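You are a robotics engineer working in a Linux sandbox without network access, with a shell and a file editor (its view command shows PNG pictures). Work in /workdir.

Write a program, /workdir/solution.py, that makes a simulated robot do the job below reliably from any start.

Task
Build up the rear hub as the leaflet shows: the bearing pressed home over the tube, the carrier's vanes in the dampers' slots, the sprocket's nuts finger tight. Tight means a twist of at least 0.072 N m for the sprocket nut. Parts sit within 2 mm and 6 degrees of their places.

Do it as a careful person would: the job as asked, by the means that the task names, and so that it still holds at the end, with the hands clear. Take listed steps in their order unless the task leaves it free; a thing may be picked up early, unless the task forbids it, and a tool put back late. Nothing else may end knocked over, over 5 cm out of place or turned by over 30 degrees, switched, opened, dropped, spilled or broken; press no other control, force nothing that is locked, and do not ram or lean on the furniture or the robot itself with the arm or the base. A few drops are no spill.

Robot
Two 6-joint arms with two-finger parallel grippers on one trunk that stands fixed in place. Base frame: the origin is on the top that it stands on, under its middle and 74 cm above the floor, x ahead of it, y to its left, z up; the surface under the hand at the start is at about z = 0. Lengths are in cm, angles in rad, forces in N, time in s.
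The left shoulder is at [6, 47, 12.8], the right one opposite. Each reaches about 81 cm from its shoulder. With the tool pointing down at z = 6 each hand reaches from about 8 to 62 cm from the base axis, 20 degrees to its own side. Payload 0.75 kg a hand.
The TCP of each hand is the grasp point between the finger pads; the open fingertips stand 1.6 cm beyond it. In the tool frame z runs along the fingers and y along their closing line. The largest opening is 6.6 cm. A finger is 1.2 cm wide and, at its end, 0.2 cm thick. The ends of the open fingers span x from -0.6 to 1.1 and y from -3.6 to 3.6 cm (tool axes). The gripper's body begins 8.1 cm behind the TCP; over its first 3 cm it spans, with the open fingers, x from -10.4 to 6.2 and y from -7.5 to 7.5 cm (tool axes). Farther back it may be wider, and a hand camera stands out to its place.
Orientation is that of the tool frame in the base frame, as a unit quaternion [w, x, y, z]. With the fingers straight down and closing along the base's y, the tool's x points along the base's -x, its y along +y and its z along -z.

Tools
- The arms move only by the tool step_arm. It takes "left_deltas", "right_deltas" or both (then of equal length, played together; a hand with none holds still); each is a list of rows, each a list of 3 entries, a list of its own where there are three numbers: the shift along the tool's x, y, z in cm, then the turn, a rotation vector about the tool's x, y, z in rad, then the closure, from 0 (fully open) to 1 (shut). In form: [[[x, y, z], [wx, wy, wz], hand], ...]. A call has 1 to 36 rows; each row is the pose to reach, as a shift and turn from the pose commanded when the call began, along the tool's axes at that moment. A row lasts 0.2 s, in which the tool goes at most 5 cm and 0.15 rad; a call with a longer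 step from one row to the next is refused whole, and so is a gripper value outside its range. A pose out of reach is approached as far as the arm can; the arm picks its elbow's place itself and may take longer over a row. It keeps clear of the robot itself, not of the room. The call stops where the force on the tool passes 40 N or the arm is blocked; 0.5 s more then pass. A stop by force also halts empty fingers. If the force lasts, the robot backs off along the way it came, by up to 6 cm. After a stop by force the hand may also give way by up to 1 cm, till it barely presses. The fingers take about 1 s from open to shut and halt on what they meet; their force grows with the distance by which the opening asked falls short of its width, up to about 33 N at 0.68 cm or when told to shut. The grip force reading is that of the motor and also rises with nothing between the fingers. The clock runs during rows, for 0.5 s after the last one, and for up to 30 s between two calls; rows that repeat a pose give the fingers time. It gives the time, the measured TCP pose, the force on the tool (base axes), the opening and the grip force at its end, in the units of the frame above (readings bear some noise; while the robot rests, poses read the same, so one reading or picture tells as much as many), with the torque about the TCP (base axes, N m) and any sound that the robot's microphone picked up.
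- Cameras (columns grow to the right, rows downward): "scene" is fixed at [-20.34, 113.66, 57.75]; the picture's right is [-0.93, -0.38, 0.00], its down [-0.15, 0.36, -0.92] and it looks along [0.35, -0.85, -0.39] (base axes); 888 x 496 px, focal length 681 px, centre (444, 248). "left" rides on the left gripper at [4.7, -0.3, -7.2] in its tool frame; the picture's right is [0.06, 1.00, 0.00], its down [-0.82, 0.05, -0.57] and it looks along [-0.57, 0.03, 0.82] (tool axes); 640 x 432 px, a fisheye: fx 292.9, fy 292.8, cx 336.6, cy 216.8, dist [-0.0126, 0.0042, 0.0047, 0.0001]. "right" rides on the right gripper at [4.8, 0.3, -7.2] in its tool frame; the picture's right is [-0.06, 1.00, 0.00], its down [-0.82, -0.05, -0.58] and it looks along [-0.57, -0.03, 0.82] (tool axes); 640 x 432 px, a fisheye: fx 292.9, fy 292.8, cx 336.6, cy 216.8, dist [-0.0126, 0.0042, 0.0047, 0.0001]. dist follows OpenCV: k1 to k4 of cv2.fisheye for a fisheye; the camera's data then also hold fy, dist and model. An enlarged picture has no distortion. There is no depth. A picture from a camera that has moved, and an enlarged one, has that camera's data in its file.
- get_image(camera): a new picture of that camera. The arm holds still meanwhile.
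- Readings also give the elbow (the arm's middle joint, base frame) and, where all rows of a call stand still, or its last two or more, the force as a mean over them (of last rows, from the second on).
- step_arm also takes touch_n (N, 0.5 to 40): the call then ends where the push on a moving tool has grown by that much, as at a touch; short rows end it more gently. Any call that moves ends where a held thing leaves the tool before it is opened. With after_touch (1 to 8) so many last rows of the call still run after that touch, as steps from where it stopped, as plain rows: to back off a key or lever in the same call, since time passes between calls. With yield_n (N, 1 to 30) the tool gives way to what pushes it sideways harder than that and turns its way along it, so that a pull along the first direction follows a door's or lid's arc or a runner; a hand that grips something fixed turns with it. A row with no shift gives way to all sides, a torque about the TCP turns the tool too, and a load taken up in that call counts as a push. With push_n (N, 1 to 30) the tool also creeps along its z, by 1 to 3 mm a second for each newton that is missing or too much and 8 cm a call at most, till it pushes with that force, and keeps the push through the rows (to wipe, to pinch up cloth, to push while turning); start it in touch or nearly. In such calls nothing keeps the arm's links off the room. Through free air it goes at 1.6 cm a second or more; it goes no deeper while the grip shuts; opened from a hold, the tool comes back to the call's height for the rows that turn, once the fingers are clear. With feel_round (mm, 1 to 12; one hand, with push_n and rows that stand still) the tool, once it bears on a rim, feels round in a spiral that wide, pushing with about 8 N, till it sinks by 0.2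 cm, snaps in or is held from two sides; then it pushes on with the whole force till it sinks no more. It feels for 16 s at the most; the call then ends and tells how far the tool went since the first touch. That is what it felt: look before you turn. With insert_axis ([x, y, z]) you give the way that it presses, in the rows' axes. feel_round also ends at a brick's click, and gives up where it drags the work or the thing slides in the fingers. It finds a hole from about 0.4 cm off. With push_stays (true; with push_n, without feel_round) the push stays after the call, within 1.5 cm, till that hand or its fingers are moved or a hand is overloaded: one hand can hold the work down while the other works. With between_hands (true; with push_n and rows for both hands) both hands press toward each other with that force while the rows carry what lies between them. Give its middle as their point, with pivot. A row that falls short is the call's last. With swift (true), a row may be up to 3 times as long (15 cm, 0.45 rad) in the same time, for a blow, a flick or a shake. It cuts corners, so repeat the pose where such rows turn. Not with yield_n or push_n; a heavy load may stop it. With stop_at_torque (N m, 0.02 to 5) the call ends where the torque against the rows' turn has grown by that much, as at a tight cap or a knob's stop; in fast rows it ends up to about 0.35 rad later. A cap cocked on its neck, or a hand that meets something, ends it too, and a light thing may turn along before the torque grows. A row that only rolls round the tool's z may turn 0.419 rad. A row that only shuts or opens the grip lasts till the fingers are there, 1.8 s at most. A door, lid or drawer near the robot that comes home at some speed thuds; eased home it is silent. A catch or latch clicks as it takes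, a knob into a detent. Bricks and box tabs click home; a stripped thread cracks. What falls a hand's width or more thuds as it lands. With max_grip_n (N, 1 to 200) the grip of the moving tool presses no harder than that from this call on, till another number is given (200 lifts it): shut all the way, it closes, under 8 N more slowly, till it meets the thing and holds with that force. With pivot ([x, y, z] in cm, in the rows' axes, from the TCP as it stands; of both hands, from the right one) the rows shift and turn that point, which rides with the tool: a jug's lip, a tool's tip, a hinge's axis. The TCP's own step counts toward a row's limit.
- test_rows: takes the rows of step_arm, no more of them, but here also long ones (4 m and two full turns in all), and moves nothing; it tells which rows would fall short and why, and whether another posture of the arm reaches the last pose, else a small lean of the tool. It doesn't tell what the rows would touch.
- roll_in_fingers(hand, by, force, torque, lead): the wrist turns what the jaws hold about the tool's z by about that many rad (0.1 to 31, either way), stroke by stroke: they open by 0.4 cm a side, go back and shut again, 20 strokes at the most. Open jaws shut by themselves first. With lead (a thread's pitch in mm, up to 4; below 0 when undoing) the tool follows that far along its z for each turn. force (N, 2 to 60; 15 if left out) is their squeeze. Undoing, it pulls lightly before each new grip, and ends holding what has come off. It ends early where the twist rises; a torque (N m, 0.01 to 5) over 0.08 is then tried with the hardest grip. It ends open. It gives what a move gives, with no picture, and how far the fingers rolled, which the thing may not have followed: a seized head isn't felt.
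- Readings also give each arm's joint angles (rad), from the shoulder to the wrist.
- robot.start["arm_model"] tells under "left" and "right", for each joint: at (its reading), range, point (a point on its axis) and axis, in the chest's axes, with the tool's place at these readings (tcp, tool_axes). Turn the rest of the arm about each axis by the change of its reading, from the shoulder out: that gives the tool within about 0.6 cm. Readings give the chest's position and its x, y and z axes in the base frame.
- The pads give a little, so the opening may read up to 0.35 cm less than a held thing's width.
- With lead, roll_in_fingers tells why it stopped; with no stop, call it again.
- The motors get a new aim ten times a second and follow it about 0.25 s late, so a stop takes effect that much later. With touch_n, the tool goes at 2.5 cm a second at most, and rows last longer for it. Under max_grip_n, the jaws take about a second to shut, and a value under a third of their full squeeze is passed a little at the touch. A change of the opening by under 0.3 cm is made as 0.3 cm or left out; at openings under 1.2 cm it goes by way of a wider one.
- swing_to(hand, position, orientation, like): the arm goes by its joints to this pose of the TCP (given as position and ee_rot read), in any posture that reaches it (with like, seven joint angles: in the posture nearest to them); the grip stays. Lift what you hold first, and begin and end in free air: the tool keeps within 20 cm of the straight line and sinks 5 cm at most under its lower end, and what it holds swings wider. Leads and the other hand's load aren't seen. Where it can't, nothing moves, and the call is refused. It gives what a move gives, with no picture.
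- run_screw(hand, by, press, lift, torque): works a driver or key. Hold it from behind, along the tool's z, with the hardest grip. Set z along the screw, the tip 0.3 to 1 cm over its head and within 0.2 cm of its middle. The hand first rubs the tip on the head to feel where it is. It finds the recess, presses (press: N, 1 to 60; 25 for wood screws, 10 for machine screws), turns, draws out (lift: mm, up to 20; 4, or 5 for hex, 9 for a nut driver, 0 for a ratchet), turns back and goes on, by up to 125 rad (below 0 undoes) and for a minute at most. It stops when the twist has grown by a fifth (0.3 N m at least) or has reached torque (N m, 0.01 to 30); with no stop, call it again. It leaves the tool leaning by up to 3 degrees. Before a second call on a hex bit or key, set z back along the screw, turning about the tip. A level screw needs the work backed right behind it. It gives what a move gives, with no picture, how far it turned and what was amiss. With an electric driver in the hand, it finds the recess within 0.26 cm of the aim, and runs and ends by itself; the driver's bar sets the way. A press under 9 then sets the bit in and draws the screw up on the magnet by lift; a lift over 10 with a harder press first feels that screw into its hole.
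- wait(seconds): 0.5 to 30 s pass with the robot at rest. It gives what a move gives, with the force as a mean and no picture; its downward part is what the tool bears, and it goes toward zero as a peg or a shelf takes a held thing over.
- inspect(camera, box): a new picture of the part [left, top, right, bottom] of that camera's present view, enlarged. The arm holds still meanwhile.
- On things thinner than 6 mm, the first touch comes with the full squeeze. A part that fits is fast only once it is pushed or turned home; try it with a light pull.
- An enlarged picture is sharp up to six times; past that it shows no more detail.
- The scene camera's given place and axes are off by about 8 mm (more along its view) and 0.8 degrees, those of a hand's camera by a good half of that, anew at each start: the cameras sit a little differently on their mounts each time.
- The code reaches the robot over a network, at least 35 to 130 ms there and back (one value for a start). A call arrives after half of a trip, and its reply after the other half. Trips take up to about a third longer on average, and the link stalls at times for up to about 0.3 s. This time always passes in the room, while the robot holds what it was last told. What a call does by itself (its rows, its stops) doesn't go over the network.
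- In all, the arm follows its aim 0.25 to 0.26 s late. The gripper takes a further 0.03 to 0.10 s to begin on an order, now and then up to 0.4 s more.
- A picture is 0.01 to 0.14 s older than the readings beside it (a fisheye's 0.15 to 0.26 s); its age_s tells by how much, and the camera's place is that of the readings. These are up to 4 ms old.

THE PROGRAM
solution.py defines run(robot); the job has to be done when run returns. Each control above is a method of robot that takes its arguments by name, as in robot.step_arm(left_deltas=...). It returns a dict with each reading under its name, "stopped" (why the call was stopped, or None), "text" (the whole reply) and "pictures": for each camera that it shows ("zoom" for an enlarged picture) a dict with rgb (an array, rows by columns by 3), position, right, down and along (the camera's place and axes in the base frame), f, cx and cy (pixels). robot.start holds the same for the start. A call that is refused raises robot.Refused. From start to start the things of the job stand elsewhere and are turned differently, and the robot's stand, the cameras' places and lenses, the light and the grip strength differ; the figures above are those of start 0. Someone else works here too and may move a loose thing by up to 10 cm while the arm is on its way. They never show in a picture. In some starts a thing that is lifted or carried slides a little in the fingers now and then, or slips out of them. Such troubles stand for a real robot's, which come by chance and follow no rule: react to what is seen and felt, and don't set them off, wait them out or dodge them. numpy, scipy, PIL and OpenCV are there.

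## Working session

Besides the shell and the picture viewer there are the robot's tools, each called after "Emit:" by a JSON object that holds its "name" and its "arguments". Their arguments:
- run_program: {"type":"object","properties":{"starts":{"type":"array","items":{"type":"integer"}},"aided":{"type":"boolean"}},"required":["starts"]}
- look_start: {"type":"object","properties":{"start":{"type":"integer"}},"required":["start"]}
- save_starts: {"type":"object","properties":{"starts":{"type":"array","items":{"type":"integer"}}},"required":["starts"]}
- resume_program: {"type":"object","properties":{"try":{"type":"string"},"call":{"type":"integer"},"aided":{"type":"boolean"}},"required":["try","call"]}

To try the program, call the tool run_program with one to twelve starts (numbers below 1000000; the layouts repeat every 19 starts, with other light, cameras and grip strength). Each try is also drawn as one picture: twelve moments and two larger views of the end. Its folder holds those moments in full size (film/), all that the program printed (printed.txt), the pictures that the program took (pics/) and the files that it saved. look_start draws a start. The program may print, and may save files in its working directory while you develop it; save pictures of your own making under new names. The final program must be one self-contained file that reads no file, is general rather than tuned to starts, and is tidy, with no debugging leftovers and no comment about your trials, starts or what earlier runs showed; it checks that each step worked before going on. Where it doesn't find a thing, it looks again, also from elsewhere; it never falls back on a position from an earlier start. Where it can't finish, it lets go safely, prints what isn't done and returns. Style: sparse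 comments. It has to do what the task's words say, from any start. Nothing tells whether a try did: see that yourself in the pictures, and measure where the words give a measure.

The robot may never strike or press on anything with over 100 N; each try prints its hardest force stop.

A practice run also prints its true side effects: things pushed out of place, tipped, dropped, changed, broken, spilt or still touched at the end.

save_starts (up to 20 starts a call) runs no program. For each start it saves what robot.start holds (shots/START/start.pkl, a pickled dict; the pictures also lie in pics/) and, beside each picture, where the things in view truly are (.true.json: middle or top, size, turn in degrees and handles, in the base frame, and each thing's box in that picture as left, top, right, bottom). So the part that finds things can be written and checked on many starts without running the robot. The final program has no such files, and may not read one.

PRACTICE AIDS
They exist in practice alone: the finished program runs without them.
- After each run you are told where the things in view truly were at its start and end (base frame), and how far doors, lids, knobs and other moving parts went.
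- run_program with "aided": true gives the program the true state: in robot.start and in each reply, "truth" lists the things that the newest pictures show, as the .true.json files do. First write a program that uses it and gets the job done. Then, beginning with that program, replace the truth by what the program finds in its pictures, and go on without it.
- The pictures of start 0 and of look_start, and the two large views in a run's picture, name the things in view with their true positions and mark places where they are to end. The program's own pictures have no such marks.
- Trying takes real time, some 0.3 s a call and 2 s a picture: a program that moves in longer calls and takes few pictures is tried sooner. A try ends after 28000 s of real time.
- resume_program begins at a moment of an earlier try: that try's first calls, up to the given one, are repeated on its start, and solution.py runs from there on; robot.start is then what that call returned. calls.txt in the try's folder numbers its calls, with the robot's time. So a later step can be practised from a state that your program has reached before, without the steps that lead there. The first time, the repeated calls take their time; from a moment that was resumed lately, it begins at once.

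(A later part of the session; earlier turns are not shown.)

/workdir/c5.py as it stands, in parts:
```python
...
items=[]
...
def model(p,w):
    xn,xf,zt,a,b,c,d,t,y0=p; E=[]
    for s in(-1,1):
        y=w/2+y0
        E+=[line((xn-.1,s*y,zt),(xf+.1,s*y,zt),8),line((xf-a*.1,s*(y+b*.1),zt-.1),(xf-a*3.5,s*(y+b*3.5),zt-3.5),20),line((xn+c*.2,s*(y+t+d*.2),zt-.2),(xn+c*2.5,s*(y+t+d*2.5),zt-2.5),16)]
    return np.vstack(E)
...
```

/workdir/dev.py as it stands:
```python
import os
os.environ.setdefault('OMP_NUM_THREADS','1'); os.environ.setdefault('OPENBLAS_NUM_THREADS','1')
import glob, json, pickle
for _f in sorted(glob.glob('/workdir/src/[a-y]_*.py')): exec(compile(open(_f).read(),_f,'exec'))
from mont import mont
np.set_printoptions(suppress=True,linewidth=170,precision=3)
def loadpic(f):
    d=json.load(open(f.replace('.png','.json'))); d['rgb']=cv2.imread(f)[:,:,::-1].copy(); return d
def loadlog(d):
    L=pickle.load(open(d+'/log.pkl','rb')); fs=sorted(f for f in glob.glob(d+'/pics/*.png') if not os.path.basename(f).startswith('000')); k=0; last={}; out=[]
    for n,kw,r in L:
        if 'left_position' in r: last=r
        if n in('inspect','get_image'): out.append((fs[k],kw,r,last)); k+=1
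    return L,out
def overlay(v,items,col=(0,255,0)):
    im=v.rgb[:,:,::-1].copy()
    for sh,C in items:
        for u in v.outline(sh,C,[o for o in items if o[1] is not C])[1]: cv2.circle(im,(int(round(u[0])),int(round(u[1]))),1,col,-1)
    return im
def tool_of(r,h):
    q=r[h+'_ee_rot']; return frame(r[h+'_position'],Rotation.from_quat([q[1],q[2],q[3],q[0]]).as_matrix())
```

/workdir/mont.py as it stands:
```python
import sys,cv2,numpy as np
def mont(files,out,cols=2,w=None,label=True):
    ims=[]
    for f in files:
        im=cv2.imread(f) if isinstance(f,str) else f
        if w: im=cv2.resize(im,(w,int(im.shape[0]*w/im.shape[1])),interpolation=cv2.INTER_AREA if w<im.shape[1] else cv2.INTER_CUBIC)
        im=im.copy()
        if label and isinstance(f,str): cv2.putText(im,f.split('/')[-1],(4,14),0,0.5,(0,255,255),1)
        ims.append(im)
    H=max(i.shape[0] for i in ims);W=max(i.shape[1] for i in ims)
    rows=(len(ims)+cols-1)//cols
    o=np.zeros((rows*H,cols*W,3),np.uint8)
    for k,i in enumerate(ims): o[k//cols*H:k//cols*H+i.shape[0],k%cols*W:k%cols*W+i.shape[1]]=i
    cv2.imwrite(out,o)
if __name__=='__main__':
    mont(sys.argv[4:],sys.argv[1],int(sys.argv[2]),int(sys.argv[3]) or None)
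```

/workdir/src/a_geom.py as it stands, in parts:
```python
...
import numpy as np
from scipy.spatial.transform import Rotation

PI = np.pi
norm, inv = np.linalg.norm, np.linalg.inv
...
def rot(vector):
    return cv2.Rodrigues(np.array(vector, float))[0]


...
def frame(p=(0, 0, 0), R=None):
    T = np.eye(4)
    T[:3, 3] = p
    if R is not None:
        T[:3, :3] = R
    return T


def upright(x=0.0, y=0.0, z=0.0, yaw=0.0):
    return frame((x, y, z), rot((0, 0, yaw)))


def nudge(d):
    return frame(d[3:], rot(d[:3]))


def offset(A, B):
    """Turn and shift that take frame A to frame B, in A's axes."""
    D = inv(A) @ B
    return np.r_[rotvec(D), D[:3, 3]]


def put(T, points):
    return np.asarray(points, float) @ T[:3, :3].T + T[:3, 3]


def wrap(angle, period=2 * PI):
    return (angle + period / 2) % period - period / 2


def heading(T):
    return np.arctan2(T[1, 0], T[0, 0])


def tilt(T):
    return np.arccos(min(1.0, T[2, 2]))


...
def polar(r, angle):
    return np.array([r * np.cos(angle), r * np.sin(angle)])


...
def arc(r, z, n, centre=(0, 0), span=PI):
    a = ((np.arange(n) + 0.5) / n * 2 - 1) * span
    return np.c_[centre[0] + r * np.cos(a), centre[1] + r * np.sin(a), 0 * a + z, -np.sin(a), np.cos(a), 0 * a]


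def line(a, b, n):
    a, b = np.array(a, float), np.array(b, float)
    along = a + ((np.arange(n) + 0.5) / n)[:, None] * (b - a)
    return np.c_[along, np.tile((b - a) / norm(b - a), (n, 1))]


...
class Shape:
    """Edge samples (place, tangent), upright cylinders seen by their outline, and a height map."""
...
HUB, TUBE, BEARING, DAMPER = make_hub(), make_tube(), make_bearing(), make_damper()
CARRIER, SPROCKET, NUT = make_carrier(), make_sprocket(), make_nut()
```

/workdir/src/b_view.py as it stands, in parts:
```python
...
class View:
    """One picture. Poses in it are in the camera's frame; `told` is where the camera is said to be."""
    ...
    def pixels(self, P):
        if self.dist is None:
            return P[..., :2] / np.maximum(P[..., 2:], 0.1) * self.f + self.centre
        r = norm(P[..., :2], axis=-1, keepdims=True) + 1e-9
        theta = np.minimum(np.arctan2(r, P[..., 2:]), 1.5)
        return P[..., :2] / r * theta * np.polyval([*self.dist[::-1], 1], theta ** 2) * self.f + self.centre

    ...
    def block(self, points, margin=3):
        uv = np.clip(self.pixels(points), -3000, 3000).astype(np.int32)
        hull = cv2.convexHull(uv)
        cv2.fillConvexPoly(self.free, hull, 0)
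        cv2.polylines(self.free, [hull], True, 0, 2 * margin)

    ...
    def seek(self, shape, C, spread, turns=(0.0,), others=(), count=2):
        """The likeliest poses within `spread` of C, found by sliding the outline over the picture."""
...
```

```bash
cd /workdir && cat > lay.py <<'E'
import json,glob,numpy as np,pickle
def layout(s):
    th={}
    for f in glob.glob(f'/workdir/shots/{s}/pics/*.true.json'):
        d=json.load(open(f))
        L=d['things'] if isinstance(d,dict) else d
        for t in L: th[(t['name'],round(t['centre'][0]),round(t['centre'][1]))]=t
    return [v for k,v in sorted(th.items())]
if __name__=='__main__':
  for s in range(19):
    out=[]
    for v in layout(s):
        c=np.array(v['centre'][:2]); l=np.linalg.norm(c-(6,47)); r=np.linalg.norm(c-(6,-47))
        n={'distance tube':'T','leaflet':'LF','rear sprocket':'S','rear wheel hub':'H','rubber damper':'d','sprocket carrier':'C','sprocket nut':'n','wheel bearing':'B'}[v['name']]
        out.append(f"{n}({c[0]:.0f},{c[1]:.0f}|{l:.0f}/{r:.0f})" if n!='LF' else f"LF({c[0]:.0f},{c[1]:.0f})")
    print(s,' '.join(out))
E
python3 lay.py; cat shots/0/pics/000_scene.true.json | head -c 1500; python3 -c "
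import pickle; d=pickle.load(open('shots/0/start.pkl','rb')); print(d['arm_model']); print(d['text'])"
```

```text
0 T(13,-9|56/39) LF(58,3) S(34,31|33/83) H(18,13|36/61) d(19,-19|67/31) d(20,-9|58/40) d(34,4|52/58) d(43,-25|81/43) C(34,-8|62/48) n(24,36|21/85) n(27,26|30/76) n(41,13|49/70) n(42,22|43/78) B(12,-1|48/47)
1 T(16,2|47/49) LF(52,8) S(30,26|32/77) H(29,9|45/61) d(7,-10|57/37) d(10,-20|67/27) d(36,-29|81/35) d(42,-19|76/46) C(28,-13|64/41) n(8,32|15/79) n(11,8|39/56) n(20,37|17/85) B(20,-34|82/19)
2 T(40,-22|77/43) LF(62,4) S(34,21|39/74) H(31,-8|60/47) d(7,-15|62/32) d(14,1|46/49) d(32,-27|78/33) d(44,-15|73/49) C(50,-38|96/45) n(8,25|22/72) n(33,8|48/61) n(40,8|52/64) n(48,1|62/64) B(14,10|37/58)
3 T(19,-40|88/15) LF(58,-13) S(34,11|46/65) H(38,-7|63/52) d(14,-27|75/21) d(21,-12|61/38) d(32,-44|95/26) d(43,-42|97/37) C(32,-26|78/33) n(14,-18|65/30) n(19,-4|53/44) n(36,24|39/77) n(44,13|51/71) B(20,7|43/56)
4 T(8,10|37/57) LF(67,12) S(40,26|40/80) H(43,2|59/62) d(26,-31|80/26) d(28,-5|57/47) d(29,-19|70/36) d(41,-38|92/36) C(43,-20|76/46) n(20,-7|56/42) n(23,8|43/57) n(25,25|29/74) n(40,18|45/73) B(29,11|42/63)
5 T(22,-24|73/28) LF(66,8) S(40,26|40/80) H(42,8|53/66) d(16,3|45/51) d(37,-42|95/32) d(47,-36|92/43) d(49,-16|76/53) C(34,-12|66/45) n(19,-13|61/37) n(26,7|45/57) n(29,39|24/89) n(47,28|45/85) B(27,16|37/67)
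6 T(20,-8|57/41) LF(60,14) S(34,26|35/78) H(28,6|46/57) d(8,-12|59/35) d(13,-30|77/19) d(29,-29|79/29) d(49,-27|85/48) C(40,-12|68/49) n(11,-4|51/43) n(11,20|27/67) n(20,34|19/82) n(36,18|42/72) B(44,-35|90/39)
7 T(7,12|35/59) LF(57,19) S(34,31|33/83) H(32,12|43/64) d(14,-18|66/30) d(18,-37|85/16) d(50,-15|76/55) d(57,-26|89/55) C(32,-10|63/45) n(5,18|30/65) n(11,28|19/76) n(17,11|38/59) n(28,43|22/92) B(7,7|40/54)
8 T(21,2|47/51) LF(66,-6) S(40,16|46/71) H(33,-6|60/49) d(14,-33|80/16) d(23,-24|73/29) d(29,-33|83/27) d(39,-40|93/34) C(45,-25|82/45) n(10,-9|56/38) n(18,15|34/63) n(29,12|42/63) n(32,27|33/78) B(13,0|47/48)
9 T(23,-25|74/28) LF(63,-6) S(40,16|46/71) H(30,-5|57/49) d(11,-25|72/22) d(25,-45|94/19) d(42,-49|102/36) d(47,-1|63/62) C(35,-26|79/36) n(11,20|28/67) n(31,30|30/81) n(49,6|60/69) n(49,20|50/80) B(42,-41|95/37)
10 T(35,-44|96/29) LF(65,-16) S(40,16|46/71) H(14,13|35/61) d(9,-8|55/39) d(21,-26|74/26) d(21,-5|54/44) d(50,-38|96/45) C(39,-24|78/41) n(23,25|27/74) n(29,22|34/73) n(33,2|53/55) n(45,0|61/61) B(37,-36|89/33)
11 T(38,-43|96/33) LF(66,-2) S(40,16|46/71) H(30,-5|57/48) d(22,-41|89/18) d(22,-31|80/22) d(22,-19|68/32) d(44,-8|66/55) C(44,-24|80/45) n(15,-1|49/47) n(19,-1|49/48) n(28,32|27/81) n(53,5|63/70) B(39,-38|91/34)
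12 T(31,-33|84/29) LF(58,-6) S(34,21|39/74) H(33,4|51/57) d(20,-13|62/37) d(21,-29|78/23) d(40,-41|94/35) d(46,-35|91/42) C(32,-16|68/41) n(15,1|47/49) n(16,23|26/70) n(22,6|44/56) n(35,28|34/81) B(20,0|49/50)
13 T(6,-8|55/39) LF(67,7) S(40,26|40/80) H(19,-0|49/49) d(24,-30|79/24) d(35,-37|88/31) d(41,-18|74/45) d(47,-37|94/43) C(44,-3|63/58) n(23,26|27/75) n(26,33|25/82) n(27,27|29/77) n(43,41|37/95) B(22,-14|63/37)
14 T(17,-21|69/28) LF(54,-6) S(34,11|46/65) H(26,-8|58/44) d(21,-47|95/15) d(24,-39|87/20) d(36,-40|92/31) d(38,-60|111/34) C(34,-26|78/35) n(19,26|25/74) n(23,17|35/66) n(39,-14|69/47) n(40,-3|61/56) B(6,-27|74/20)
15 T(26,10|42/61) LF(67,6) S(40,21|42/76) H(34,0|55/55) d(12,-14|61/34) d(18,-32|80/19) d(38,-41|94/33) d(41,-31|86/38) C(40,-18|74/44) n(18,9|40/58) n(23,-1|50/49) n(23,28|26/77) n(47,2|61/64) B(48,-6|68/59)
16 T(46,17|50/76) LF(65,9) S(40,31|37/85) H(32,10|45/63) d(29,-13|65/41) d(31,-39|89/27) d(36,-28|80/36) d(60,-26|91/58) C(43,-8|67/54) n(9,29|18/76) n(21,12|38/61) n(21,32|22/80) n(45,46|39/101) B(15,-8|56/40)
17 T(18,19|31/67) LF(62,-2) S(40,26|40/80) H(27,7|45/58) d(22,-24|72/28) d(25,-34|83/23) d(36,-33|85/33) d(52,-39|97/47) C(41,-18|74/45) n(15,7|41/55) n(21,38|18/86) n(26,23|31/73) n(53,24|52/85) B(23,-9|58/42)
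18 T(33,-47|98/27) LF(66,-8) S(40,16|46/71) H(40,-3|60/56) d(14,-13|60/35) d(25,-37|86/21) d(25,-25|74/29) d(41,-37|91/37) C(42,-20|76/45) n(9,10|37/57) n(22,-4|53/47) n(24,4|46/54) n(27,-3|54/49) B(43,-53|107/37)
{"time_s": 0.0, "things": [{"name": "rear wheel hub", "centre": [18.5, 12.8, 3.5], "size": [14.4, 14.4, 7.0], "yaw": -74.0, "tilt": 0, "foot_top_z": [0.0, 7.1], "box": [409, 262, 489, 320]}, {"name": "distance tube", "centre": [13.0, -8.6, 2.4], "size": [1.7, 1.6, 4.8], "yaw": -28.0, "tilt": 0, "foot_top_z": [0.0, 4.8], "box": [508, 242, 517, 266]}, {"name": "rubber damper", "centre": [33.8, 3.6, 1.2], "size": [3.7, 7.6, 2.4], "yaw": 88.0, "tilt": 0, "foot_top_z": [0.0, 2.4], "box": [378, 257, 411, 276]}, {"name": "rubber damper", "centre": [43.2, -25.4, 1.2], "size": [3.7, 7.6, 2.4], "yaw": -170.0, "tilt": 0, "foot_top_z": [0.0, 2.4], "box": [404, 204, 420, 223]}, {"name": "rubber damper", "centre": [20.3, -9.3, 1.2], "size": [3.7, 7.6, 2.4], "yaw": -175.0, "tilt": 0, "foot_top_z": [0.0, 2.4], "box": [470, 242, 489, 265]}, {"name": "rubber damper", "centre": [19.3, -19.1, 1.2], "size": [3.7, 7.6, 2.4], "yaw": 21.0, "tilt": 0, "foot_top_z": [0.0, 2.4], "box": [490, 227, 507, 249]}, {"name": "sprocket carrier", "centre": [34.4, -8.1, 2.3], "size": [12.8, 12.8, 4.6], "yaw": 16.0, "tilt": 0, "foot_top_z": [0.0, 4.6], "box": [386, 225, 422, 260]}, {"name": "rear sprocket", "centre": [34.5, 31.0, 2.5], "size": [15.1, 15.1, 0.6], "yaw": -90.0, "tilt": 0, "foot_top_z": [2.2, 2.8], "box": [273, 300, 366, 348]}, {"name": "wheel bearing", "centre": [12.2, -0.6, 0.6], "size": [3.7, 3.7, 1.2], "yaw": 30.0, "tilt": 0, "foot_top_z": [0.0, 1.2], "box": [494, 272, 514, 285]}, {"name": "sproc{'left': {'at': [0.87808, 0.11118, 0.0, 1.42035, -0.00122, 1.6242, 0.87546], 'range': [[-3.05433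, 3.05433], [-1.81514, 1.22173], [0.0, 0.0], [0.03491, 3.10669], [-3.05433, 3.05433], [-1.8326, 2.19911], [-3.05433, 3.05433]], 'point': [[6.0, 47.0, -4.8], [6.0, 47.0, 0.0], [6.0, 47.0, 0.0], [11.91, 39.88, 29.16], [24.67, 24.5, 29.94], [31.05, 16.82, 30.34], [30.96, 16.94, 19.86]], 'axis': [[0.0, 0.0, -1.0], [0.7696, 0.6386, 0.0], [0.0, 0.0, 0.0], [0.7696, 0.6386, 0.0], [-0.6381, 0.769, -0.0393], [0.7695, 0.6386, 0.0013], [0.0081, -0.0117, 0.9999]], 'slides': [False, False, False, False, False, False, False], 'tcp': [30.89, 17.05, 10.36], 'tool_axes': [[-1.0, 0.0018, 0.0073], [0.0019, 0.9999, 0.0117], [-0.0073, 0.0117, -0.9999]]}, 'right': {'at': [0.92956, 0.41801, 0.0, 0.97756, 0.00105, 1.76226, 0.92485], 'range': [[-3.05433, 3.05433], [-1.81514, 1.22173], [0.0, 0.0], [0.03491, 3.10669], [-3.05433, 3.05433], [-1.8326, 2.19911], [-3.05433, 3.05433]], 'point': [[6.0, -47.0, -4.8], [6.0, -47.0, 0.0], [6.0, -47.0, 0.0], [16.54, -32.88, 25.0], [28.32, -17.09, 28.49], [34.21, -9.2, 30.23], [34.1, -9.33, 19.76]], 'axis': [[0.0, 0.0, 1.0], [-0.8014, 0.5981, 0.0], [0.0, 0.0, 0.0], [-0.8014, 0.5981, 0.0], [0.589, 0.7891, 0.1743], [-0.8015, 0.598, 0.001], [-0.0105, -0.0124, -0.9999]], 'slides': [False, False, False, False, False, False, False], 'tcp': [34.01, -9.45, 10.26], 'tool_axes': [[-0.9999, -0.0042, 0.0098], [-0.0043, 0.9999, -0.0124], [-0.0097, -0.0124, -0.9999]]}}
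clock: 0.0
left_position: [30.89, 17.07, 23.14]
left_ee_rot: [-0.003, 0.001, 1.0, 0.006]
left_contact_force: [-0.2, -0.8, 0.0]
left_moment: [-0.01, -0.03, 0.0]
left_width: 6.6
left_grasp_force: 0.0
left_joint angles: [0.878, 0.112, 0.0, 1.421, -0.002, 1.625, 0.876]
left_elbow: [11.9, 39.9, 41.99]
right_position: [34.01, -9.43, 23.06]
right_ee_rot: [-0.005, -0.003, 1.0, -0.006]
right_contact_force: [-0.4, -0.7, -0.3]
right_moment: [-0.03, -0.01, -0.02]
right_width: 6.6
right_grasp_force: 0.2
right_joint angles: [0.93, 0.419, 0.0, 0.977, 0.002, 1.763, 0.925]
right_elbow: [16.61, -32.91, 37.79]
chest position: [0.02, -0.0, 12.8]
chest axes: [[1.0, 0.0004, 0.0], [-0.0004, 1.0, 0.0], [0.0, 0.0, 1.0]]
```

```bash
cd /workdir && cat c5.py | head -70; python3 - <<'E'
import pickle
L=pickle.load(open('runs/007_start6/log.pkl','rb'))
print({k:v for k,v in L[3][2].items() if k not in('truth',)})
E
```

```text
from c3 import *
import meas
CAM={(6,'left'):([.28,-.3,-.11],[.47,.02,-.3]),(6,'right'):([.51,.18,.67],[.15,.26,.22]),(12,'left'):([-.35,.21,-.06],[.12,-.16,0]),(12,'right'):([-.02,.56,-.23],[-.31,.23,-1.19]),(17,'left'):([-.29,-.07,-.12],[.82,.26,-1.67])}
items=[]
for k,(s,h) in enumerate(CAM):
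    L,pics=loadlog(f'runs/006_start{s}'); rows=[r for r in data[s]['rows'] if r['h']==h]
    M0=inv(rows[0]['tool'])@rows[0]['told']; M=M0@nudge(np.mean([offset(M0,inv(r['tool'])@r['told']) for r in rows],0))@nudge(np.r_[np.radians(CAM[s,h][0]),CAM[s,h][1]])
    print(s,h,M[:3,3],[last[h+'_width'] for f,kw,r,last in pics if kw['camera']==h and 'tgt' not in r][:5])
    for f,kw,r,last in [p for p in pics if p[1]['camera']==h and 'tgt' not in p[2]][:4]: items.append((k,View(loadpic(f)),M,last[h+'_width']))
def model(p,w):
    xn,xf,zt,a,b,c,d,t,y0=p; E=[]
    for s in(-1,1):
        y=w/2+y0
        E+=[line((xn-.1,s*y,zt),(xf+.1,s*y,zt),8),line((xf-a*.1,s*(y+b*.1),zt-.1),(xf-a*3.5,s*(y+b*3.5),zt-3.5),20),line((xn+c*.2,s*(y+t+d*.2),zt-.2),(xn+c*2.5,s*(y+t+d*2.5),zt-2.5),16)]
    return np.vstack(E)
p=np.array([.75,-.25,1.6,.3,.03,.35,.25,.1,0.]); dM=np.zeros((5,6))
for reach in(25,16,10,6,3,2):
    obs=[]
    for k,v,M,w in items:
        C=inv(M@nudge(dM[k])); E=model(p,w); uv=v.pixels(put(C,E[:,:3])); t=v.pixels(put(C,E[:,:3]+.01*E[:,3:]))-uv; t/=norm(t,axis=1)[:,None]; n=t[:,::-1]*(-1,1)
        sh,st=v.edges(uv,n,reach); obs.append((uv+n*sh[:,None],n,np.sqrt(st)*v.shows(uv)))
    def res(x):
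        d=x[9:].reshape(5,6)
        return np.r_[np.concatenate([((v.pixels(put(inv(M@nudge(d[k])),model(x[:9],w)[:,:3]))-q)*n).sum(1)*ww for (k,v,M,w),(q,n,ww) in zip(items,obs)]),(d/[.004,.004,.01,.05,.05,.1]).ravel()]
    o=least_squares(res,np.r_[p,dM.ravel()],loss='cauchy',f_scale=max(.5,reach/4),x_scale='jac'); p,dM=o.x[:9],o.x[9:].reshape(5,6)
    print(np.median(abs(o.fun)).round(2),p)
print(np.c_[np.degrees(dM[:,:3]),dM[:,3:]])
ims=[]
for k,v,M,w in items[::3]:
    im=v.rgb[:,:,::-1].copy()
    for u in v.pixels(put(inv(M@nudge(dM[k])),model(p,w)[:,:3])): cv2.circle(im,(int(u[0]+.5),int(u[1]+.5)),2,(0,255,0),-1)
    ims.append(im)
mont(ims[:6],'tmp/a.png',3,480)
{'pictures': {}}
```

```bash
cd /workdir && python3 c5.py | tail -14; python3 - <<'E'
import pickle
L=pickle.load(open('runs/007_start6/log.pkl','rb'))
print({k:v for k,v in L[6][2].items() if k not in('truth',)})
L=pickle.load(open('runs/006_start6/log.pkl','rb'))
for n,kw,r in L:
    if n=='inspect': print(kw,{k:v for k,v in r.items() if k!='truth'}); break
E
```

```text
12 left [ 4.857 -0.178 -7.134] [6.6, 4.59, 2.61, 0.99, 0.0]
12 right [ 5.141 -0.011 -8.108] [6.6, 4.59, 2.61, 0.99, 0.0]
17 left [ 5.202  0.487 -8.256] [6.59, 4.6, 2.6, 1.01, 0.0]
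0.22 [ 0.832 -0.168  1.607  0.368  0.099  0.225  0.461  0.155 -0.009]
0.21 [ 0.826 -0.175  1.601  0.364  0.102  0.2    0.442  0.168 -0.011]
0.19 [ 0.829 -0.175  1.6    0.363  0.102  0.199  0.447  0.161 -0.011]
0.19 [ 0.828 -0.175  1.599  0.364  0.102  0.2    0.445  0.163 -0.011]
0.19 [ 0.826 -0.176  1.596  0.364  0.102  0.2    0.444  0.165 -0.011]
0.18 [ 0.821 -0.179  1.597  0.364  0.102  0.201  0.441  0.171 -0.011]
[[-0.03   0.368 -0.472 -0.039  0.008 -0.012]
 [-0.022  0.142 -0.522  0.082  0.047 -0.036]
 [ 0.102  0.283 -0.386 -0.028 -0.007  0.06 ]
 [-0.01  -0.51   0.538  0.103 -0.004 -0.092]
 [-0.021  0.113  0.041 -0.01  -0.012  0.053]]
{'stopped': None, 'text': "clock: 6.9\nleft_position: [22.0, 44.96, 25.93]\nleft_ee_rot: [0.002, -0.003, 1.0, -0.005]\nleft_contact_force: [1.0, 0.0, 0.0]\nleft_moment: [0.06, -0.06, -0.03]\nleft_width: 6.61\nleft_grasp_force: 0.1\nleft_joint angles: [0.115, -0.651, 0.0, 2.033, 0.01, 1.756, 0.12]\nleft_elbow: [-7.31, 48.51, 40.3]\nright_position: [25.06, -0.1, 13.9]\nright_ee_rot: [0.001, -0.561, 0.827, -0.002]\nright_contact_force: [0.9, 2.9, 1.1]\nright_moment: [-0.03, 0.04, -0.05]\nright_width: 6.61\nright_grasp_force: 0.1\nright_joint angles: [1.187, 0.546, 0.0, 1.073, -0.005, 1.522, -0.005]\nright_elbow: [13.7, -27.83, 35.29]\nright joints allow a turn about the tool's z of: [2.967, -2.967]\nchest position: [-0.01, 0.01, 12.79]\nchest axes: [[1.0, 0.0, 0.0], [0.0, 1.0, 0.0], [0.0, 0.0, 1.0]]", 'clock': 6.9, 'left_position': [22.0, 44.96, 25.93], 'left_ee_rot': [0.002, -0.003, 1.0, -0.005], 'left_contact_force': [1.0, 0.0, 0.0], 'left_moment': [0.06, -0.06, -0.03], 'left_width': 6.61, 'left_grasp_force': 0.1, 'left_joint angles': [0.115, -0.651, 0.0, 2.033, 0.01, 1.756, 0.12], 'left_elbow': [-7.31, 48.51, 40.3], 'right_position': [25.06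, -0.1, 13.9], 'right_ee_rot': [0.001, -0.561, 0.827, -0.002], 'right_contact_force': [0.9, 2.9, 1.1], 'right_moment': [-0.03, 0.04, -0.05], 'right_width': 6.61, 'right_grasp_force': 0.1, 'right_joint angles': [1.187, 0.546, 0.0, 1.073, -0.005, 1.522, -0.005], 'right_elbow': [13.7, -27.83, 35.29], "right joints allow a turn about the tool's z of": [2.967, -2.967], 'chest position': [-0.01, 0.01, 12.79], 'chest axes': [[1.0, 0.0, 0.0], [0.0, 1.0, 0.0], [0.0, 0.0, 1.0]], 'pictures': {}, 'real': 0.3279106616973877}
{'camera': 'left', 'box': [196, 80, 476, 360]} {'stopped': None, 'text': '1.91 times; it has an f, cx and cy of its own', '1.91 times; it has an f, cx and cy of its own': '', 'pictures': {'zoom': {'position': array([24.94, 44.74, 27.27]), 'right': array([-0.0533,  0.9986, -0.0022]), 'down': array([0.8154, 0.0448, 0.5771]), 'along': array([ 0.5764,  0.029 , -0.8167]), 'f': 558.3, 'cx': 321.6, 'cy': 311.1, 'age_s': 0.212}}, 'real': 0.7009785175323486}
```

View /workdir/tmp/a.png

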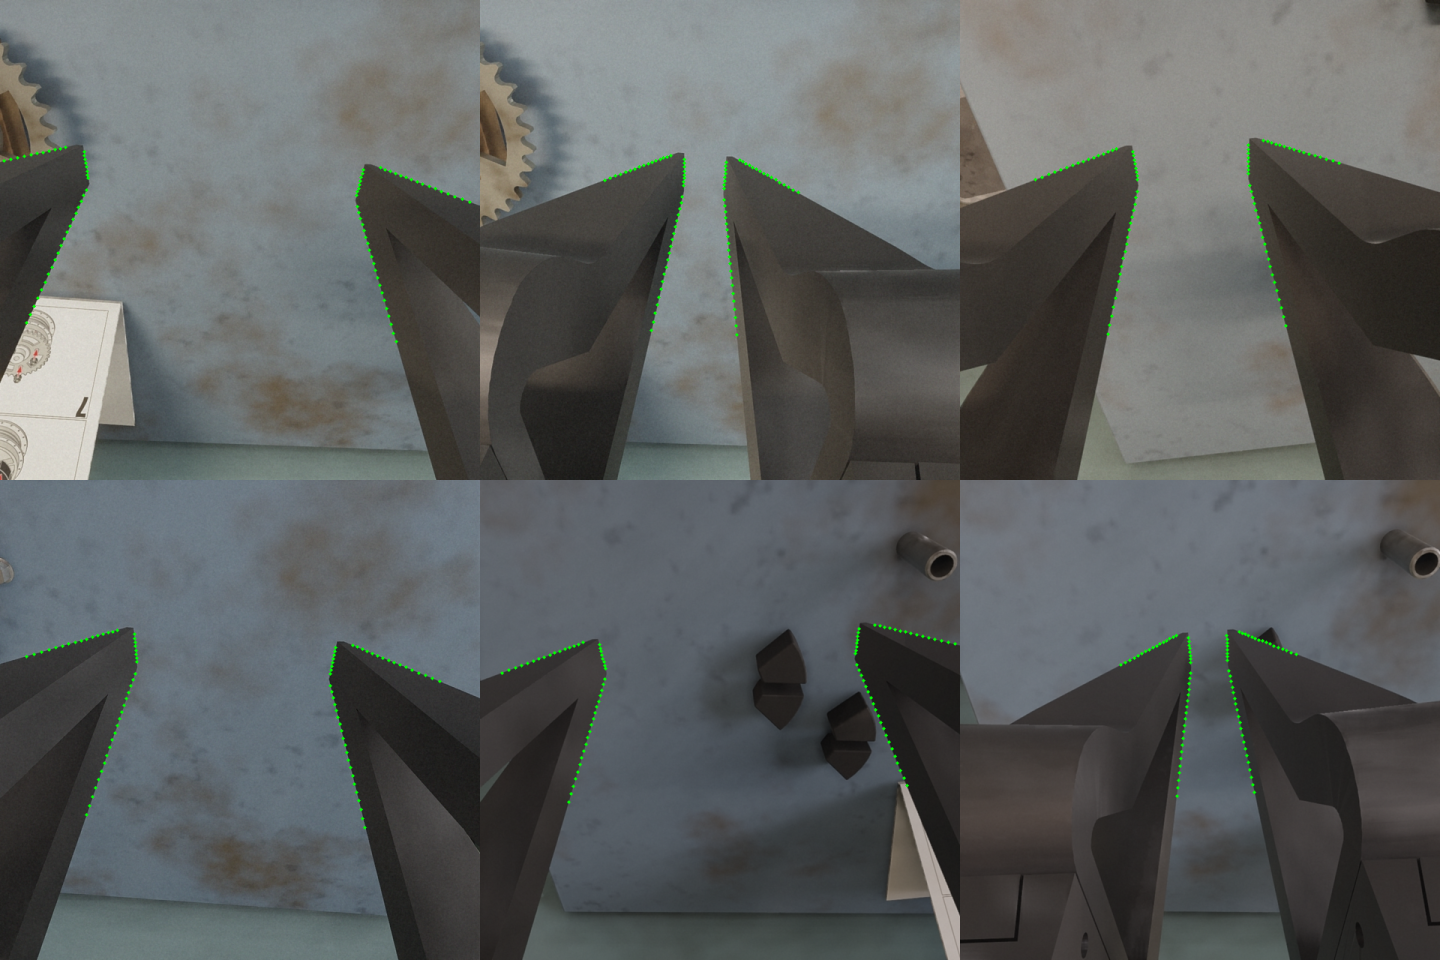

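```bash
cd /workdir && cat > src/c_kin.py <<'E'


# ---------------------------------------------------------------- the arms
# A "hand" frame has its origin between the fingertips, z up along the fingers, x away from the camera.

TIP = frame((0, 0, 1.6), np.diag([-1.0, 1.0, -1.0]))


def about_y(a):
    c, s = np.cos(a), np.sin(a)
    return np.array([[c, 0, s], [0, 1, 0], [-s, 0, c]])


def about_z(a):
    c, s = np.cos(a), np.sin(a)
    return np.array([[c, -s, 0], [s, c, 0], [0, 0, 1]])


def leaning(angle, towards=0.0):
    """The fingers point that far from straight down, towards a heading."""
    return frame(R=about_z(towards) @ about_y(-angle) @ about_z(-towards))


def raised(T, dz):
    return frame((0, 0, dz)) @ T


def at_height(T, z):
    return raised(T, z - T[2, 3])


def finger_edges(width):
    edges = []
    for s in (-1, 1):
        y = width / 2 - 0.01
        edges += [line((-0.72, s * y, 0), (0.08, s * y, 0), 10),
                  line((0.216, s * (y + 0.01), 0.1), (1.453, s * (y + 0.357), 3.5), 24),
                  line((-0.861, s * (y + 0.259), 0.2), (-1.323, s * (y + 1.273), 2.5), 20)]
    return Shape('fingers', 1, 1.5, 0.0, edges, lambda x, y, r: 0 * r)


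def finger_body(width, side):
    corners = [(-0.9, 0, 0), (0.2, 0, 0), (-0.9, 0.2, 0), (0.2, 0.2, 0), (2.2, 0.55, 5.5), (-1.3, 0.3, 2.5),
               (-1.4, 1.35, 2.5), (-1.9, 2.9, 5.5), (-1.9, 0.55, 5.5), (2.2, 3.5, 5.5)]
    return (np.array(corners) + (0, width / 2, 0)) * (1, side, 1)


class Linkage:
    """Joints: waist, upper arm from upright, elbow, forearm roll, wrist bend, wrist roll."""
    LOW = np.array([-2.9, -1.2, 0.5, -1.5, 0.25, -2.85])
    HIGH = np.array([2.9, 1.35, 2.85, 1.5, 2.13, 2.85])

    def __init__(self, model, chest):
        points = np.array(model['point'])
        self.shoulder = points[1] + chest
        self.upper, self.fore = norm(points[3] - points[1]), norm(points[5] - points[3])
        self.palm = norm(model['tcp'] - points[5]) + TIP[2, 3]

    def hand(self, q):
        waist = about_z(q[0])
        fore = waist @ about_y(q[1] + q[2])
        R = fore @ about_z(q[3]) @ about_y(q[4]) @ about_z(q[5])
        p = self.upper * (waist @ about_y(q[1]))[:, 2] + self.fore * fore[:, 2] + self.palm * R[:, 2]
        return frame(self.shoulder + p, R @ TIP[:3, :3])

    def joints(self, H):
        w = H[:3, 3] + self.palm * H[:3, 2] - self.shoulder
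        a, b = self.upper, self.fore
        elbow = np.arccos(np.clip((w @ w - a * a - b * b) / (2 * a * b), -1, 1))
        waist = np.arctan2(w[1], w[0])
        upper = np.arctan2(norm(w[:2]), w[2]) - np.arctan2(b * np.sin(elbow), a + b * np.cos(elbow))
        R = (about_z(waist) @ about_y(upper + elbow)).T @ H[:3, :3] @ TIP[:3, :3]
        return np.array([waist, upper, elbow, np.arctan2(R[1, 2], R[0, 2]), np.arccos(np.clip(R[2, 2], -1, 1)),
                         np.arctan2(R[2, 1], -R[2, 0])])

    def course(self, H):
        """Bearing, range and height from the shoulder, then lean and twist: blends of these stay in reach."""
        d = H[:3, 3] - self.shoulder
        bearing = np.arctan2(d[1], d[0])
        R = about_z(-bearing) @ H[:3, :3]
        lean = np.array([-R[1, 2], R[0, 2], 0]) / np.sinc(tilt(R) / PI)
        return np.array([bearing, norm(d[:2]), d[2], lean[0], lean[1], heading(rot(-lean) @ R)])

    def on_course(self, c):
        return frame(self.shoulder + (*polar(c[1], c[0]), c[2]), about_z(c[0]) @ rot((c[3], c[4], 0)) @ about_z(c[5]))
E
cat > src/d_arm.py <<'E'


class Arm:
    """One arm, steered by where its hand truly is: the joints' zero errors and their play are allowed for."""
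    PLAY = np.array([3.5, 13, 8, 4.5, 3.5, 6]) / 1000
    OPEN = 6.6

    def __init__(self, robot, side):
        self.robot, self.side = robot, side
        self.links = Linkage(robot.start['arm_model'][side], robot.start['chest position'])
        self.zero, self.slack, self.closure = np.zeros(6), np.zeros(6), 0.0
        self.note(robot.start)
        self.lens = View(robot.start['pictures'][side])
        self.mount = self.nominal_mount = inv(self.hand) @ self.lens.told

    def note(self, reply):
        w, x, y, z = reply[self.side + '_ee_rot']
        tool = frame(reply[self.side + '_position'], Rotation.from_quat([x, y, z, w]).as_matrix())
        self.q = self.links.joints(tool @ TIP)
        self.width, self.force = reply[self.side + '_width'], np.array(reply[self.side + '_contact_force'])
        self.reply, self.stopped = reply, reply.get('stopped')

    @property
    def hand(self):
        return self.links.hand(self.q + self.zero)

    def camera(self, q):
        return self.links.hand(q + self.zero) @ self.mount

    def reaches(self, H):
        q = self.links.joints(H) - self.zero
        return bool(((q > self.links.LOW) & (q < self.links.HIGH)).all())

    def bearing(self, T):
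        return self.links.course(T)[0]

    def span(self, T):
        return norm(T[:2, 3] - self.links.shoulder[:2])

    def path(self, start, goal, pace):
        a, b = self.links.course(start), self.links.course(goal)
        d = b - a
        travel = norm([d[0] * max(a[1], b[1]), d[1], d[2]])
        turn = norm(d[3:5]) + abs(d[0] + d[5])
        n = max(travel / pace, turn / 0.13)
        ramp = np.r_[0.35, 0.7] if n > 3 else np.zeros(0)
        steps = np.r_[ramp, np.ones(int(np.ceil(max(n - 2 * ramp.sum(), 1)))), ramp[::-1]]
        return [self.links.on_course(a + d * t) for t in np.cumsum(steps) / steps.sum()]

    def follow(self, poses, **options):
        """Plays hand poses as rows, each joint being led by its play in the direction that it moves."""
        for i in range(0, len(poses), 34):
            q, slack, rows = self.q, self.slack, []
            began = self.q + self.slack
            origin = self.links.hand(began) @ TIP
            for H in poses[i:i + 34]:
                aim = self.links.joints(H) - self.zero
                q, slack = aim, np.clip(slack + 25 * (aim - q), -self.PLAY, self.PLAY)
                rows.append(offset(origin, self.links.hand(q + slack) @ TIP))
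            for row in self.spaced(rows):
                self.send(row, **options)
            self.slack = np.clip(q + slack - self.q, -self.PLAY, self.PLAY) * (self.stopped is None)
            if self.stopped:
                return False
        return True

    @staticmethod
    def spaced(rows):
        return [rows]

    def send(self, rows, **options):
        rows = [[list(map(float, r[3:])), list(map(float, r[:3])), self.closure] for r in rows]
        self.note(self.robot.step_arm(**{self.side + '_deltas': rows}, **options))

    def move(self, *goals, pace=4.0, **options):
        poses = [self.hand]
        for goal in goals:
            poses += self.path(poses[-1], goal, pace)
        return self.follow(poses[1:], **options)

    def settle(self, goal, within=0.04, tries=5):
        for _ in range(tries):
            miss = offset(goal, self.hand)
            if norm(miss[3:5]) < within and abs(miss[5]) < 2 * within and norm(miss[:3]) < within / 5:
                return True
            self.move(goal, pace=2.0)
        return False

    def jaws(self, width, **options):
        self.closure = float(np.clip(1 - width / self.OPEN, 0, 1))
        self.send([np.zeros(6)], **options)

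    def look(self, points=None, box=None):
        """An enlarged picture that takes in these places."""
        if box is None:
            uv = self.lens.pixels(put(inv(self.camera(self.q)), points))
            low, high = uv.min(0), uv.max(0)
            half = np.clip((high - low).max() / 2, 54, 214)
            middle = np.clip((low + high) / 2, half, self.lens.size - half)
            box = [*(middle - half), *(middle + half)]
        view = View(self.robot.inspect(camera=self.side, box=[int(v) for v in box])['pictures']['zoom'])
        view.arm, view.q, view.width = self, self.q, self.width
        view.pose = self.camera(self.q)
        return view

    def mask_fingers(self, view):
        for side in (-1, 1):
            view.block(put(inv(self.mount), finger_body(view.width, side)))

    def find_mount(self):
        """Finds how the camera sits on the hand from pictures of the fingers."""
        views = []
        for width in (1.0, 3.6, self.OPEN):
            self.jaws(width)
            views.append((self.look(box=(186, 70, 486, 370)), finger_edges(self.width)))
        told, best = inv(self.nominal_mount), None
        for depth in (-1.4, -0.7, 0, 0.7, 1.4):
            view, shape = views[1]
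            for C in view.seek(shape, frame((0, 0, depth)) @ told, 1.6):
                matches = [v.fit(s, C, C, [0.015] * 3 + [0.5] * 3, reaches=(12, 8, 5, 3, 2, 1.5)) for v, s in views]
                if best is None or sum(m.score for m in matches) > sum(m.score for m in best):
                    best = matches
        self.finger_matches = best
        info = sum(m.info for m in best) + np.diag([4e3] * 3 + [1] * 3)
        pull = sum(m.info @ offset(best[1].pose, m.pose) for m in best)
        self.mount = inv(best[1].pose @ nudge(np.linalg.solve(info, pull)))
        return min(m.score for m in best) > 0.4
E
cat > src/e_cal.py <<'E'


# ---------------------------------------------------------------- things and calibration

class Thing:
    def __init__(self, shape, pose):
        self.shape, self.pose = shape, pose

    def bounds(self, margin=0.0):
        r = self.shape.radius + margin
        return put(self.pose, np.vstack([arc(r, z, 12)[:, :3] for z in (0, self.shape.height)]))


def weight(info, turn, shift):
    """Root of a match's information, capped by what the shapes and the arm's model are good for."""
    covariance = inv(info + 1e-6 * np.eye(6)) + np.diag([turn ** 2] * 3 + [shift ** 2] * 3)
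    return np.linalg.cholesky(inv(covariance)).T


def calibrate(arms, sightings):
    """Finds the joints' zero errors and the cameras' mounts from (view, thing, match) of things at rest."""
    things = list({id(t): t for _, t, _ in sightings}.values())
    rests = [t.pose for t in things]
    usual = np.r_[0.012, 0.005, 0.005, 0.045, 0.045, 0.045, [0.009] * 3, 0.5, 0.5, 1.0]
    weights = [weight(m.info, 0.002, 0.03) for _, _, m in sightings]
    finger_weights = [[weight(m.info, 0.003, 0.03) for m in arm.finger_matches] for arm in arms]

    def misfit(x):
        out = []
        for arm, own, roots in zip(arms, x[:12 * len(arms)].reshape(-1, 12), finger_weights):
            arm.zero, arm.mount = own[:6], arm.nominal_mount @ nudge(own[6:])
            out += [own / usual] + [W @ offset(m.pose, inv(arm.mount)) for m, W in zip(arm.finger_matches, roots)]
        for thing, rest, own in zip(things, rests, x[12 * len(arms):].reshape(-1, 3)):
            thing.pose = rest @ upright(own[0], own[1], 0, own[2])
        for (view, thing, match), W in zip(sightings, weights):
            miss = offset(match.pose, inv(view.arm.camera(view.q)) @ thing.pose)
            miss[2] = wrap(miss[2], 2 * PI / thing.shape.fold)
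            out.append(W @ miss)
        return np.concatenate(out)

    x = np.concatenate([np.r_[arm.zero, offset(arm.nominal_mount, arm.mount)] for arm in arms] + [np.zeros(3 * len(things))])
    x = least_squares(misfit, x, loss='soft_l1', x_scale='jac', max_nfev=25).x
    x = least_squares(misfit, x, loss='cauchy', f_scale=2.5, x_scale='jac', max_nfev=15).x
    return norm(misfit(x)[-6 * len(sightings):].reshape(-1, 6), axis=1)
E
sed -i 's/^from scipy.spatial.transform import Rotation/from scipy.optimize import least_squares\nfrom scipy.spatial.transform import Rotation/' src/a_geom.py
cat > devrobot.py <<'E'


# ---- dev only
import pickle as _pk, time as _tm
np.set_printoptions(suppress=True, linewidth=170, precision=3)
class Rec:
    def __init__(s, robot):
        s.r = robot; s.start = robot.start; s.Refused = robot.Refused; s.truth = {}; s.n = 0; s.npic = 0
        s.log = [('start', {}, s.strip(robot.start))]; s.see(robot.start); s.last_truth = robot.start.get('truth')
    def strip(s, r):
        o = {k: v for k, v in r.items() if k != 'pictures'}
        o['pictures'] = {c: {k: v for k, v in p.items() if k != 'rgb'} for c, p in r.get('pictures', {}).items()}
        return o
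    def see(s, r):
        t = r.get('truth')
        if t: s.last_truth = t
    def things(s, name):
        t = s.last_truth; t = t['things'] if isinstance(t, dict) else t
        return [x for x in t if name in x['name']]
    def __getattr__(s, name):
        def call(**kw):
            r = getattr(s.r, name)(**kw); s.n += 1; s.npic += len(r.get('pictures', {})); s.see(r)
            s.log.append((name, kw, s.strip(r))); return r
        return call
    def save(s): _pk.dump(s.log, open('log.pkl', 'wb'))
def true_pose(t): return upright(t['centre'][0], t['centre'][1], t['foot_top_z'][0], np.radians(t['yaw']))
def fmt(T): return '(%.2f %.2f %.2f | %.1f tilt %.1f)' % (*T[:3, 3], np.degrees(heading(T)), np.degrees(tilt(T)))
def fd(d): return '[%.2f %.2f %.2f deg | %.2f %.2f %.2f]' % (*np.degrees(d[:3]), *d[3:])
E
cat > x2.py <<'E'
def best_match(view, thing, spread, sigma, scales=(1,), turns=(0,), others=()):
    C0 = inv(view.pose) @ thing.pose; best = None
    for k in scales:
        C = frame(C0[:3, 3] * k, C0[:3, :3])
        for D in (view.seek(thing.shape, C, spread, turns, others) if spread else []) + [C]:
            m = view.fit(thing.shape, D, D if spread else C0, sigma, others)
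            if best is None or m.score > best.score: best = m
    return best
def eye_pose(arm, p, yaw, lean, dist, off=0.3):
    H = upright(yaw=yaw) @ leaning(lean); cam = H @ arm.mount
    ray = cam[:3, 2] * np.cos(off) - cam[:3, 1] * np.sin(off)
    return frame(np.array(p) - ray * dist - cam[:3, 3]) @ H
def park(arm):
    s = 1 if arm.side == 'left' else -1
    arm.move(at_height(arm.hand, max(arm.hand[2, 3], 18)), upright(27, 50 * s, 22, 0))
def calib(robot, arms):
    sight = []
    for arm in arms: park(arm)
    for arm in arms:
        ok = arm.find_mount(); print(arm.side, ok, [round(m.score, 2) for m in arm.finger_matches], fd(offset(arm.nominal_mount, arm.mount)))
    hub = Thing(HUB, true_pose(T0['hub'][0]))
    for arm, shape, name in ((arms[0], SPROCKET, 'rear sprocket'), (arms[1], CARRIER, 'carrier')):
        own = Thing(shape, true_pose(T0[name][0]))
        for thing, dy, lean, dist in ((own, 0, .1, 26), (own, 1.5, 0, 19), (own, -1.5, 0, 19), (own, 0, -.2, 22), (hub, 0, .3, 22)):
            p = put(thing.pose, (0, 0, thing.shape.height)); b = arm.bearing(thing.pose)
            for l in (0, .1, .2, .3, .4, .5):
                H = eye_pose(arm, p, b + dy, lean, dist); H = frame(p) @ leaning(l, b) @ frame(-p) @ H
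                if arm.reaches(H): break
            arm.move(H); arm.move(H)
            v = arm.look(thing.bounds(2.5 if len(sight) % 5 == 0 else 1.5)); arm.mask_fingers(v)
            m = best_match(v, thing, 3, [.05] * 3 + [1, 1, 1.5], (.94, 1, 1.06), (-.08, 0, .08))
            print(arm.side, shape.name, l, 'score %.2f' % m.score, fd(offset(thing.pose, v.pose @ m.pose)), 'miss', fd(offset(H, arm.hand)))
            if m.score > .45: sight.append((v, thing, m)); r = calibrate(arms, sight)
        print(r, arm.side, np.degrees(arm.zero), fd(offset(arm.nominal_mount, arm.mount)), fmt(own.pose), fmt(true_pose(T0[name][0])))
        if arm is arms[0]: park(arm)
    print(fmt(hub.pose), fmt(true_pose(T0['hub'][0])))
    return hub
def run(robot):
    global T0
    robot = Rec(robot)
    try:
        T0 = {k: robot.things(k) for k in ('hub', 'rear sprocket', 'carrier', 'nut', 'damper', 'tube', 'bearing', 'leaflet')}
        arms = [Arm(robot, 'left'), Arm(robot, 'right')]
        hub = calib(robot, arms)
        _pk.dump(dict(cal=[(a.zero, a.mount) for a in arms], hub=hub.pose, T0=T0), open('cal.pkl', 'wb'))
        arm = arms[1]
        if arm.span(hub.pose) > 54: park(arm); arm = arms[0]
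        print('calls', robot.n)
        b = arm.bearing(hub.pose)
        G = hub.pose @ upright(z=5.6, yaw=np.round((b - heading(hub.pose)) / (PI / 2)) * PI / 2)
        arm.move(at_height(arm.hand, 14), at_height(G, 14)); arm.move(raised(G, 2)); print(fd(offset(raised(G, 2), arm.hand)))
        for k in range(3): arm.move(raised(G, 2)); print(fd(offset(raised(G, 2), arm.hand)))
        arm.move(G, pace=1, touch_n=8); print(arm.stopped, fd(offset(G, arm.hand)), arm.force)
        arm.jaws(0); print(arm.width, arm.reply[arm.side + '_grasp_force'], fd(offset(G, arm.hand)), arm.force)
        arm.look(hub.bounds())
        for dz in (1, 1, 1, 1):
            arm.move(raised(G, dz), pace=1); print(arm.stopped, arm.width, fd(offset(G, arm.hand)), arm.force)
        arm.look(hub.bounds()); print(robot.things('hub'))
        G2 = frame((-4, -4 * np.sign(G[1, 3]), 0)) @ G
        arm.move(raised(G2, 1), pace=2); print(arm.stopped, arm.width, fd(offset(G2, arm.hand)), arm.force)
        arm.move(raised(G2, 0), pace=.5); print(arm.stopped, arm.width, fd(offset(G2, arm.hand)), arm.force)
        arm.jaws(6.6); arm.move(raised(G2, 8)); arm.look(hub.bounds(3)); print(robot.things('hub'))
    finally:
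        robot.save()
E
cat > mk.sh <<'E'
#!/bin/bash
# mk.sh extra...  builds solution.py from src + extras
cd /workdir; cat src/[a-y]_*.py "$@" > solution.py; python3 -m py_compile solution.py
E
chmod +x mk.sh; ./mk.sh devrobot.py x2.py; python3 - <<'E'
exec(open('/workdir/dev.py').read())
st=pickle.load(open('shots/6/start.pkl','rb'))
class R: start=st
for s in ('left','right'):
    a=Arm(R,s); print(a.q,a.hand,a.mount,st[s+'_joint angles']); c=a.links.course(a.hand@leaning(.3,1)); print(c,offset(a.links.on_course(c),a.hand@leaning(.3,1)))
E
```

```text
[-0.614  0.333  1.192  0.001  1.631 -0.61 ] [[ 1.     0.004  0.012 38.411]
 [-0.004  1.    -0.01  24.196]
 [-0.012  0.01   1.    21.46 ]
 [ 0.     0.     0.     1.   ]] [[-0.061  0.816  0.575 -4.775]
 [ 0.998  0.05   0.035 -0.317]
 [-0.     0.576 -0.817  8.807]
 [ 0.     0.     0.     1.   ]] [0.614, 0.136, 0.0, 1.389, 0.0, 1.63, 0.609]
[-0.613 39.643  8.67   0.301  0.027  0.607] [ 0. -0.  0. -0.  0.  0.]
[ 0.955  0.762  0.54  -0.002  1.855  0.948] [[ 1.    -0.006  0.008 34.737]
 [ 0.006  1.     0.014 -6.442]
 [-0.008 -0.014  1.    21.29 ]
 [ 0.     0.     0.     1.   ]] [[ 0.061  0.817  0.573 -4.665]
 [ 0.998 -0.051 -0.035  0.249]
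 [ 0.001  0.574 -0.819  8.667]
 [ 0.     0.     0.     1.   ]] [0.955, 0.567, 0.0, 0.735, 0.0, 1.857, 0.949]
[ 0.954 49.704  8.5    0.014 -0.284 -0.948] [ 0.  0.  0. -0. -0.  0.]
```

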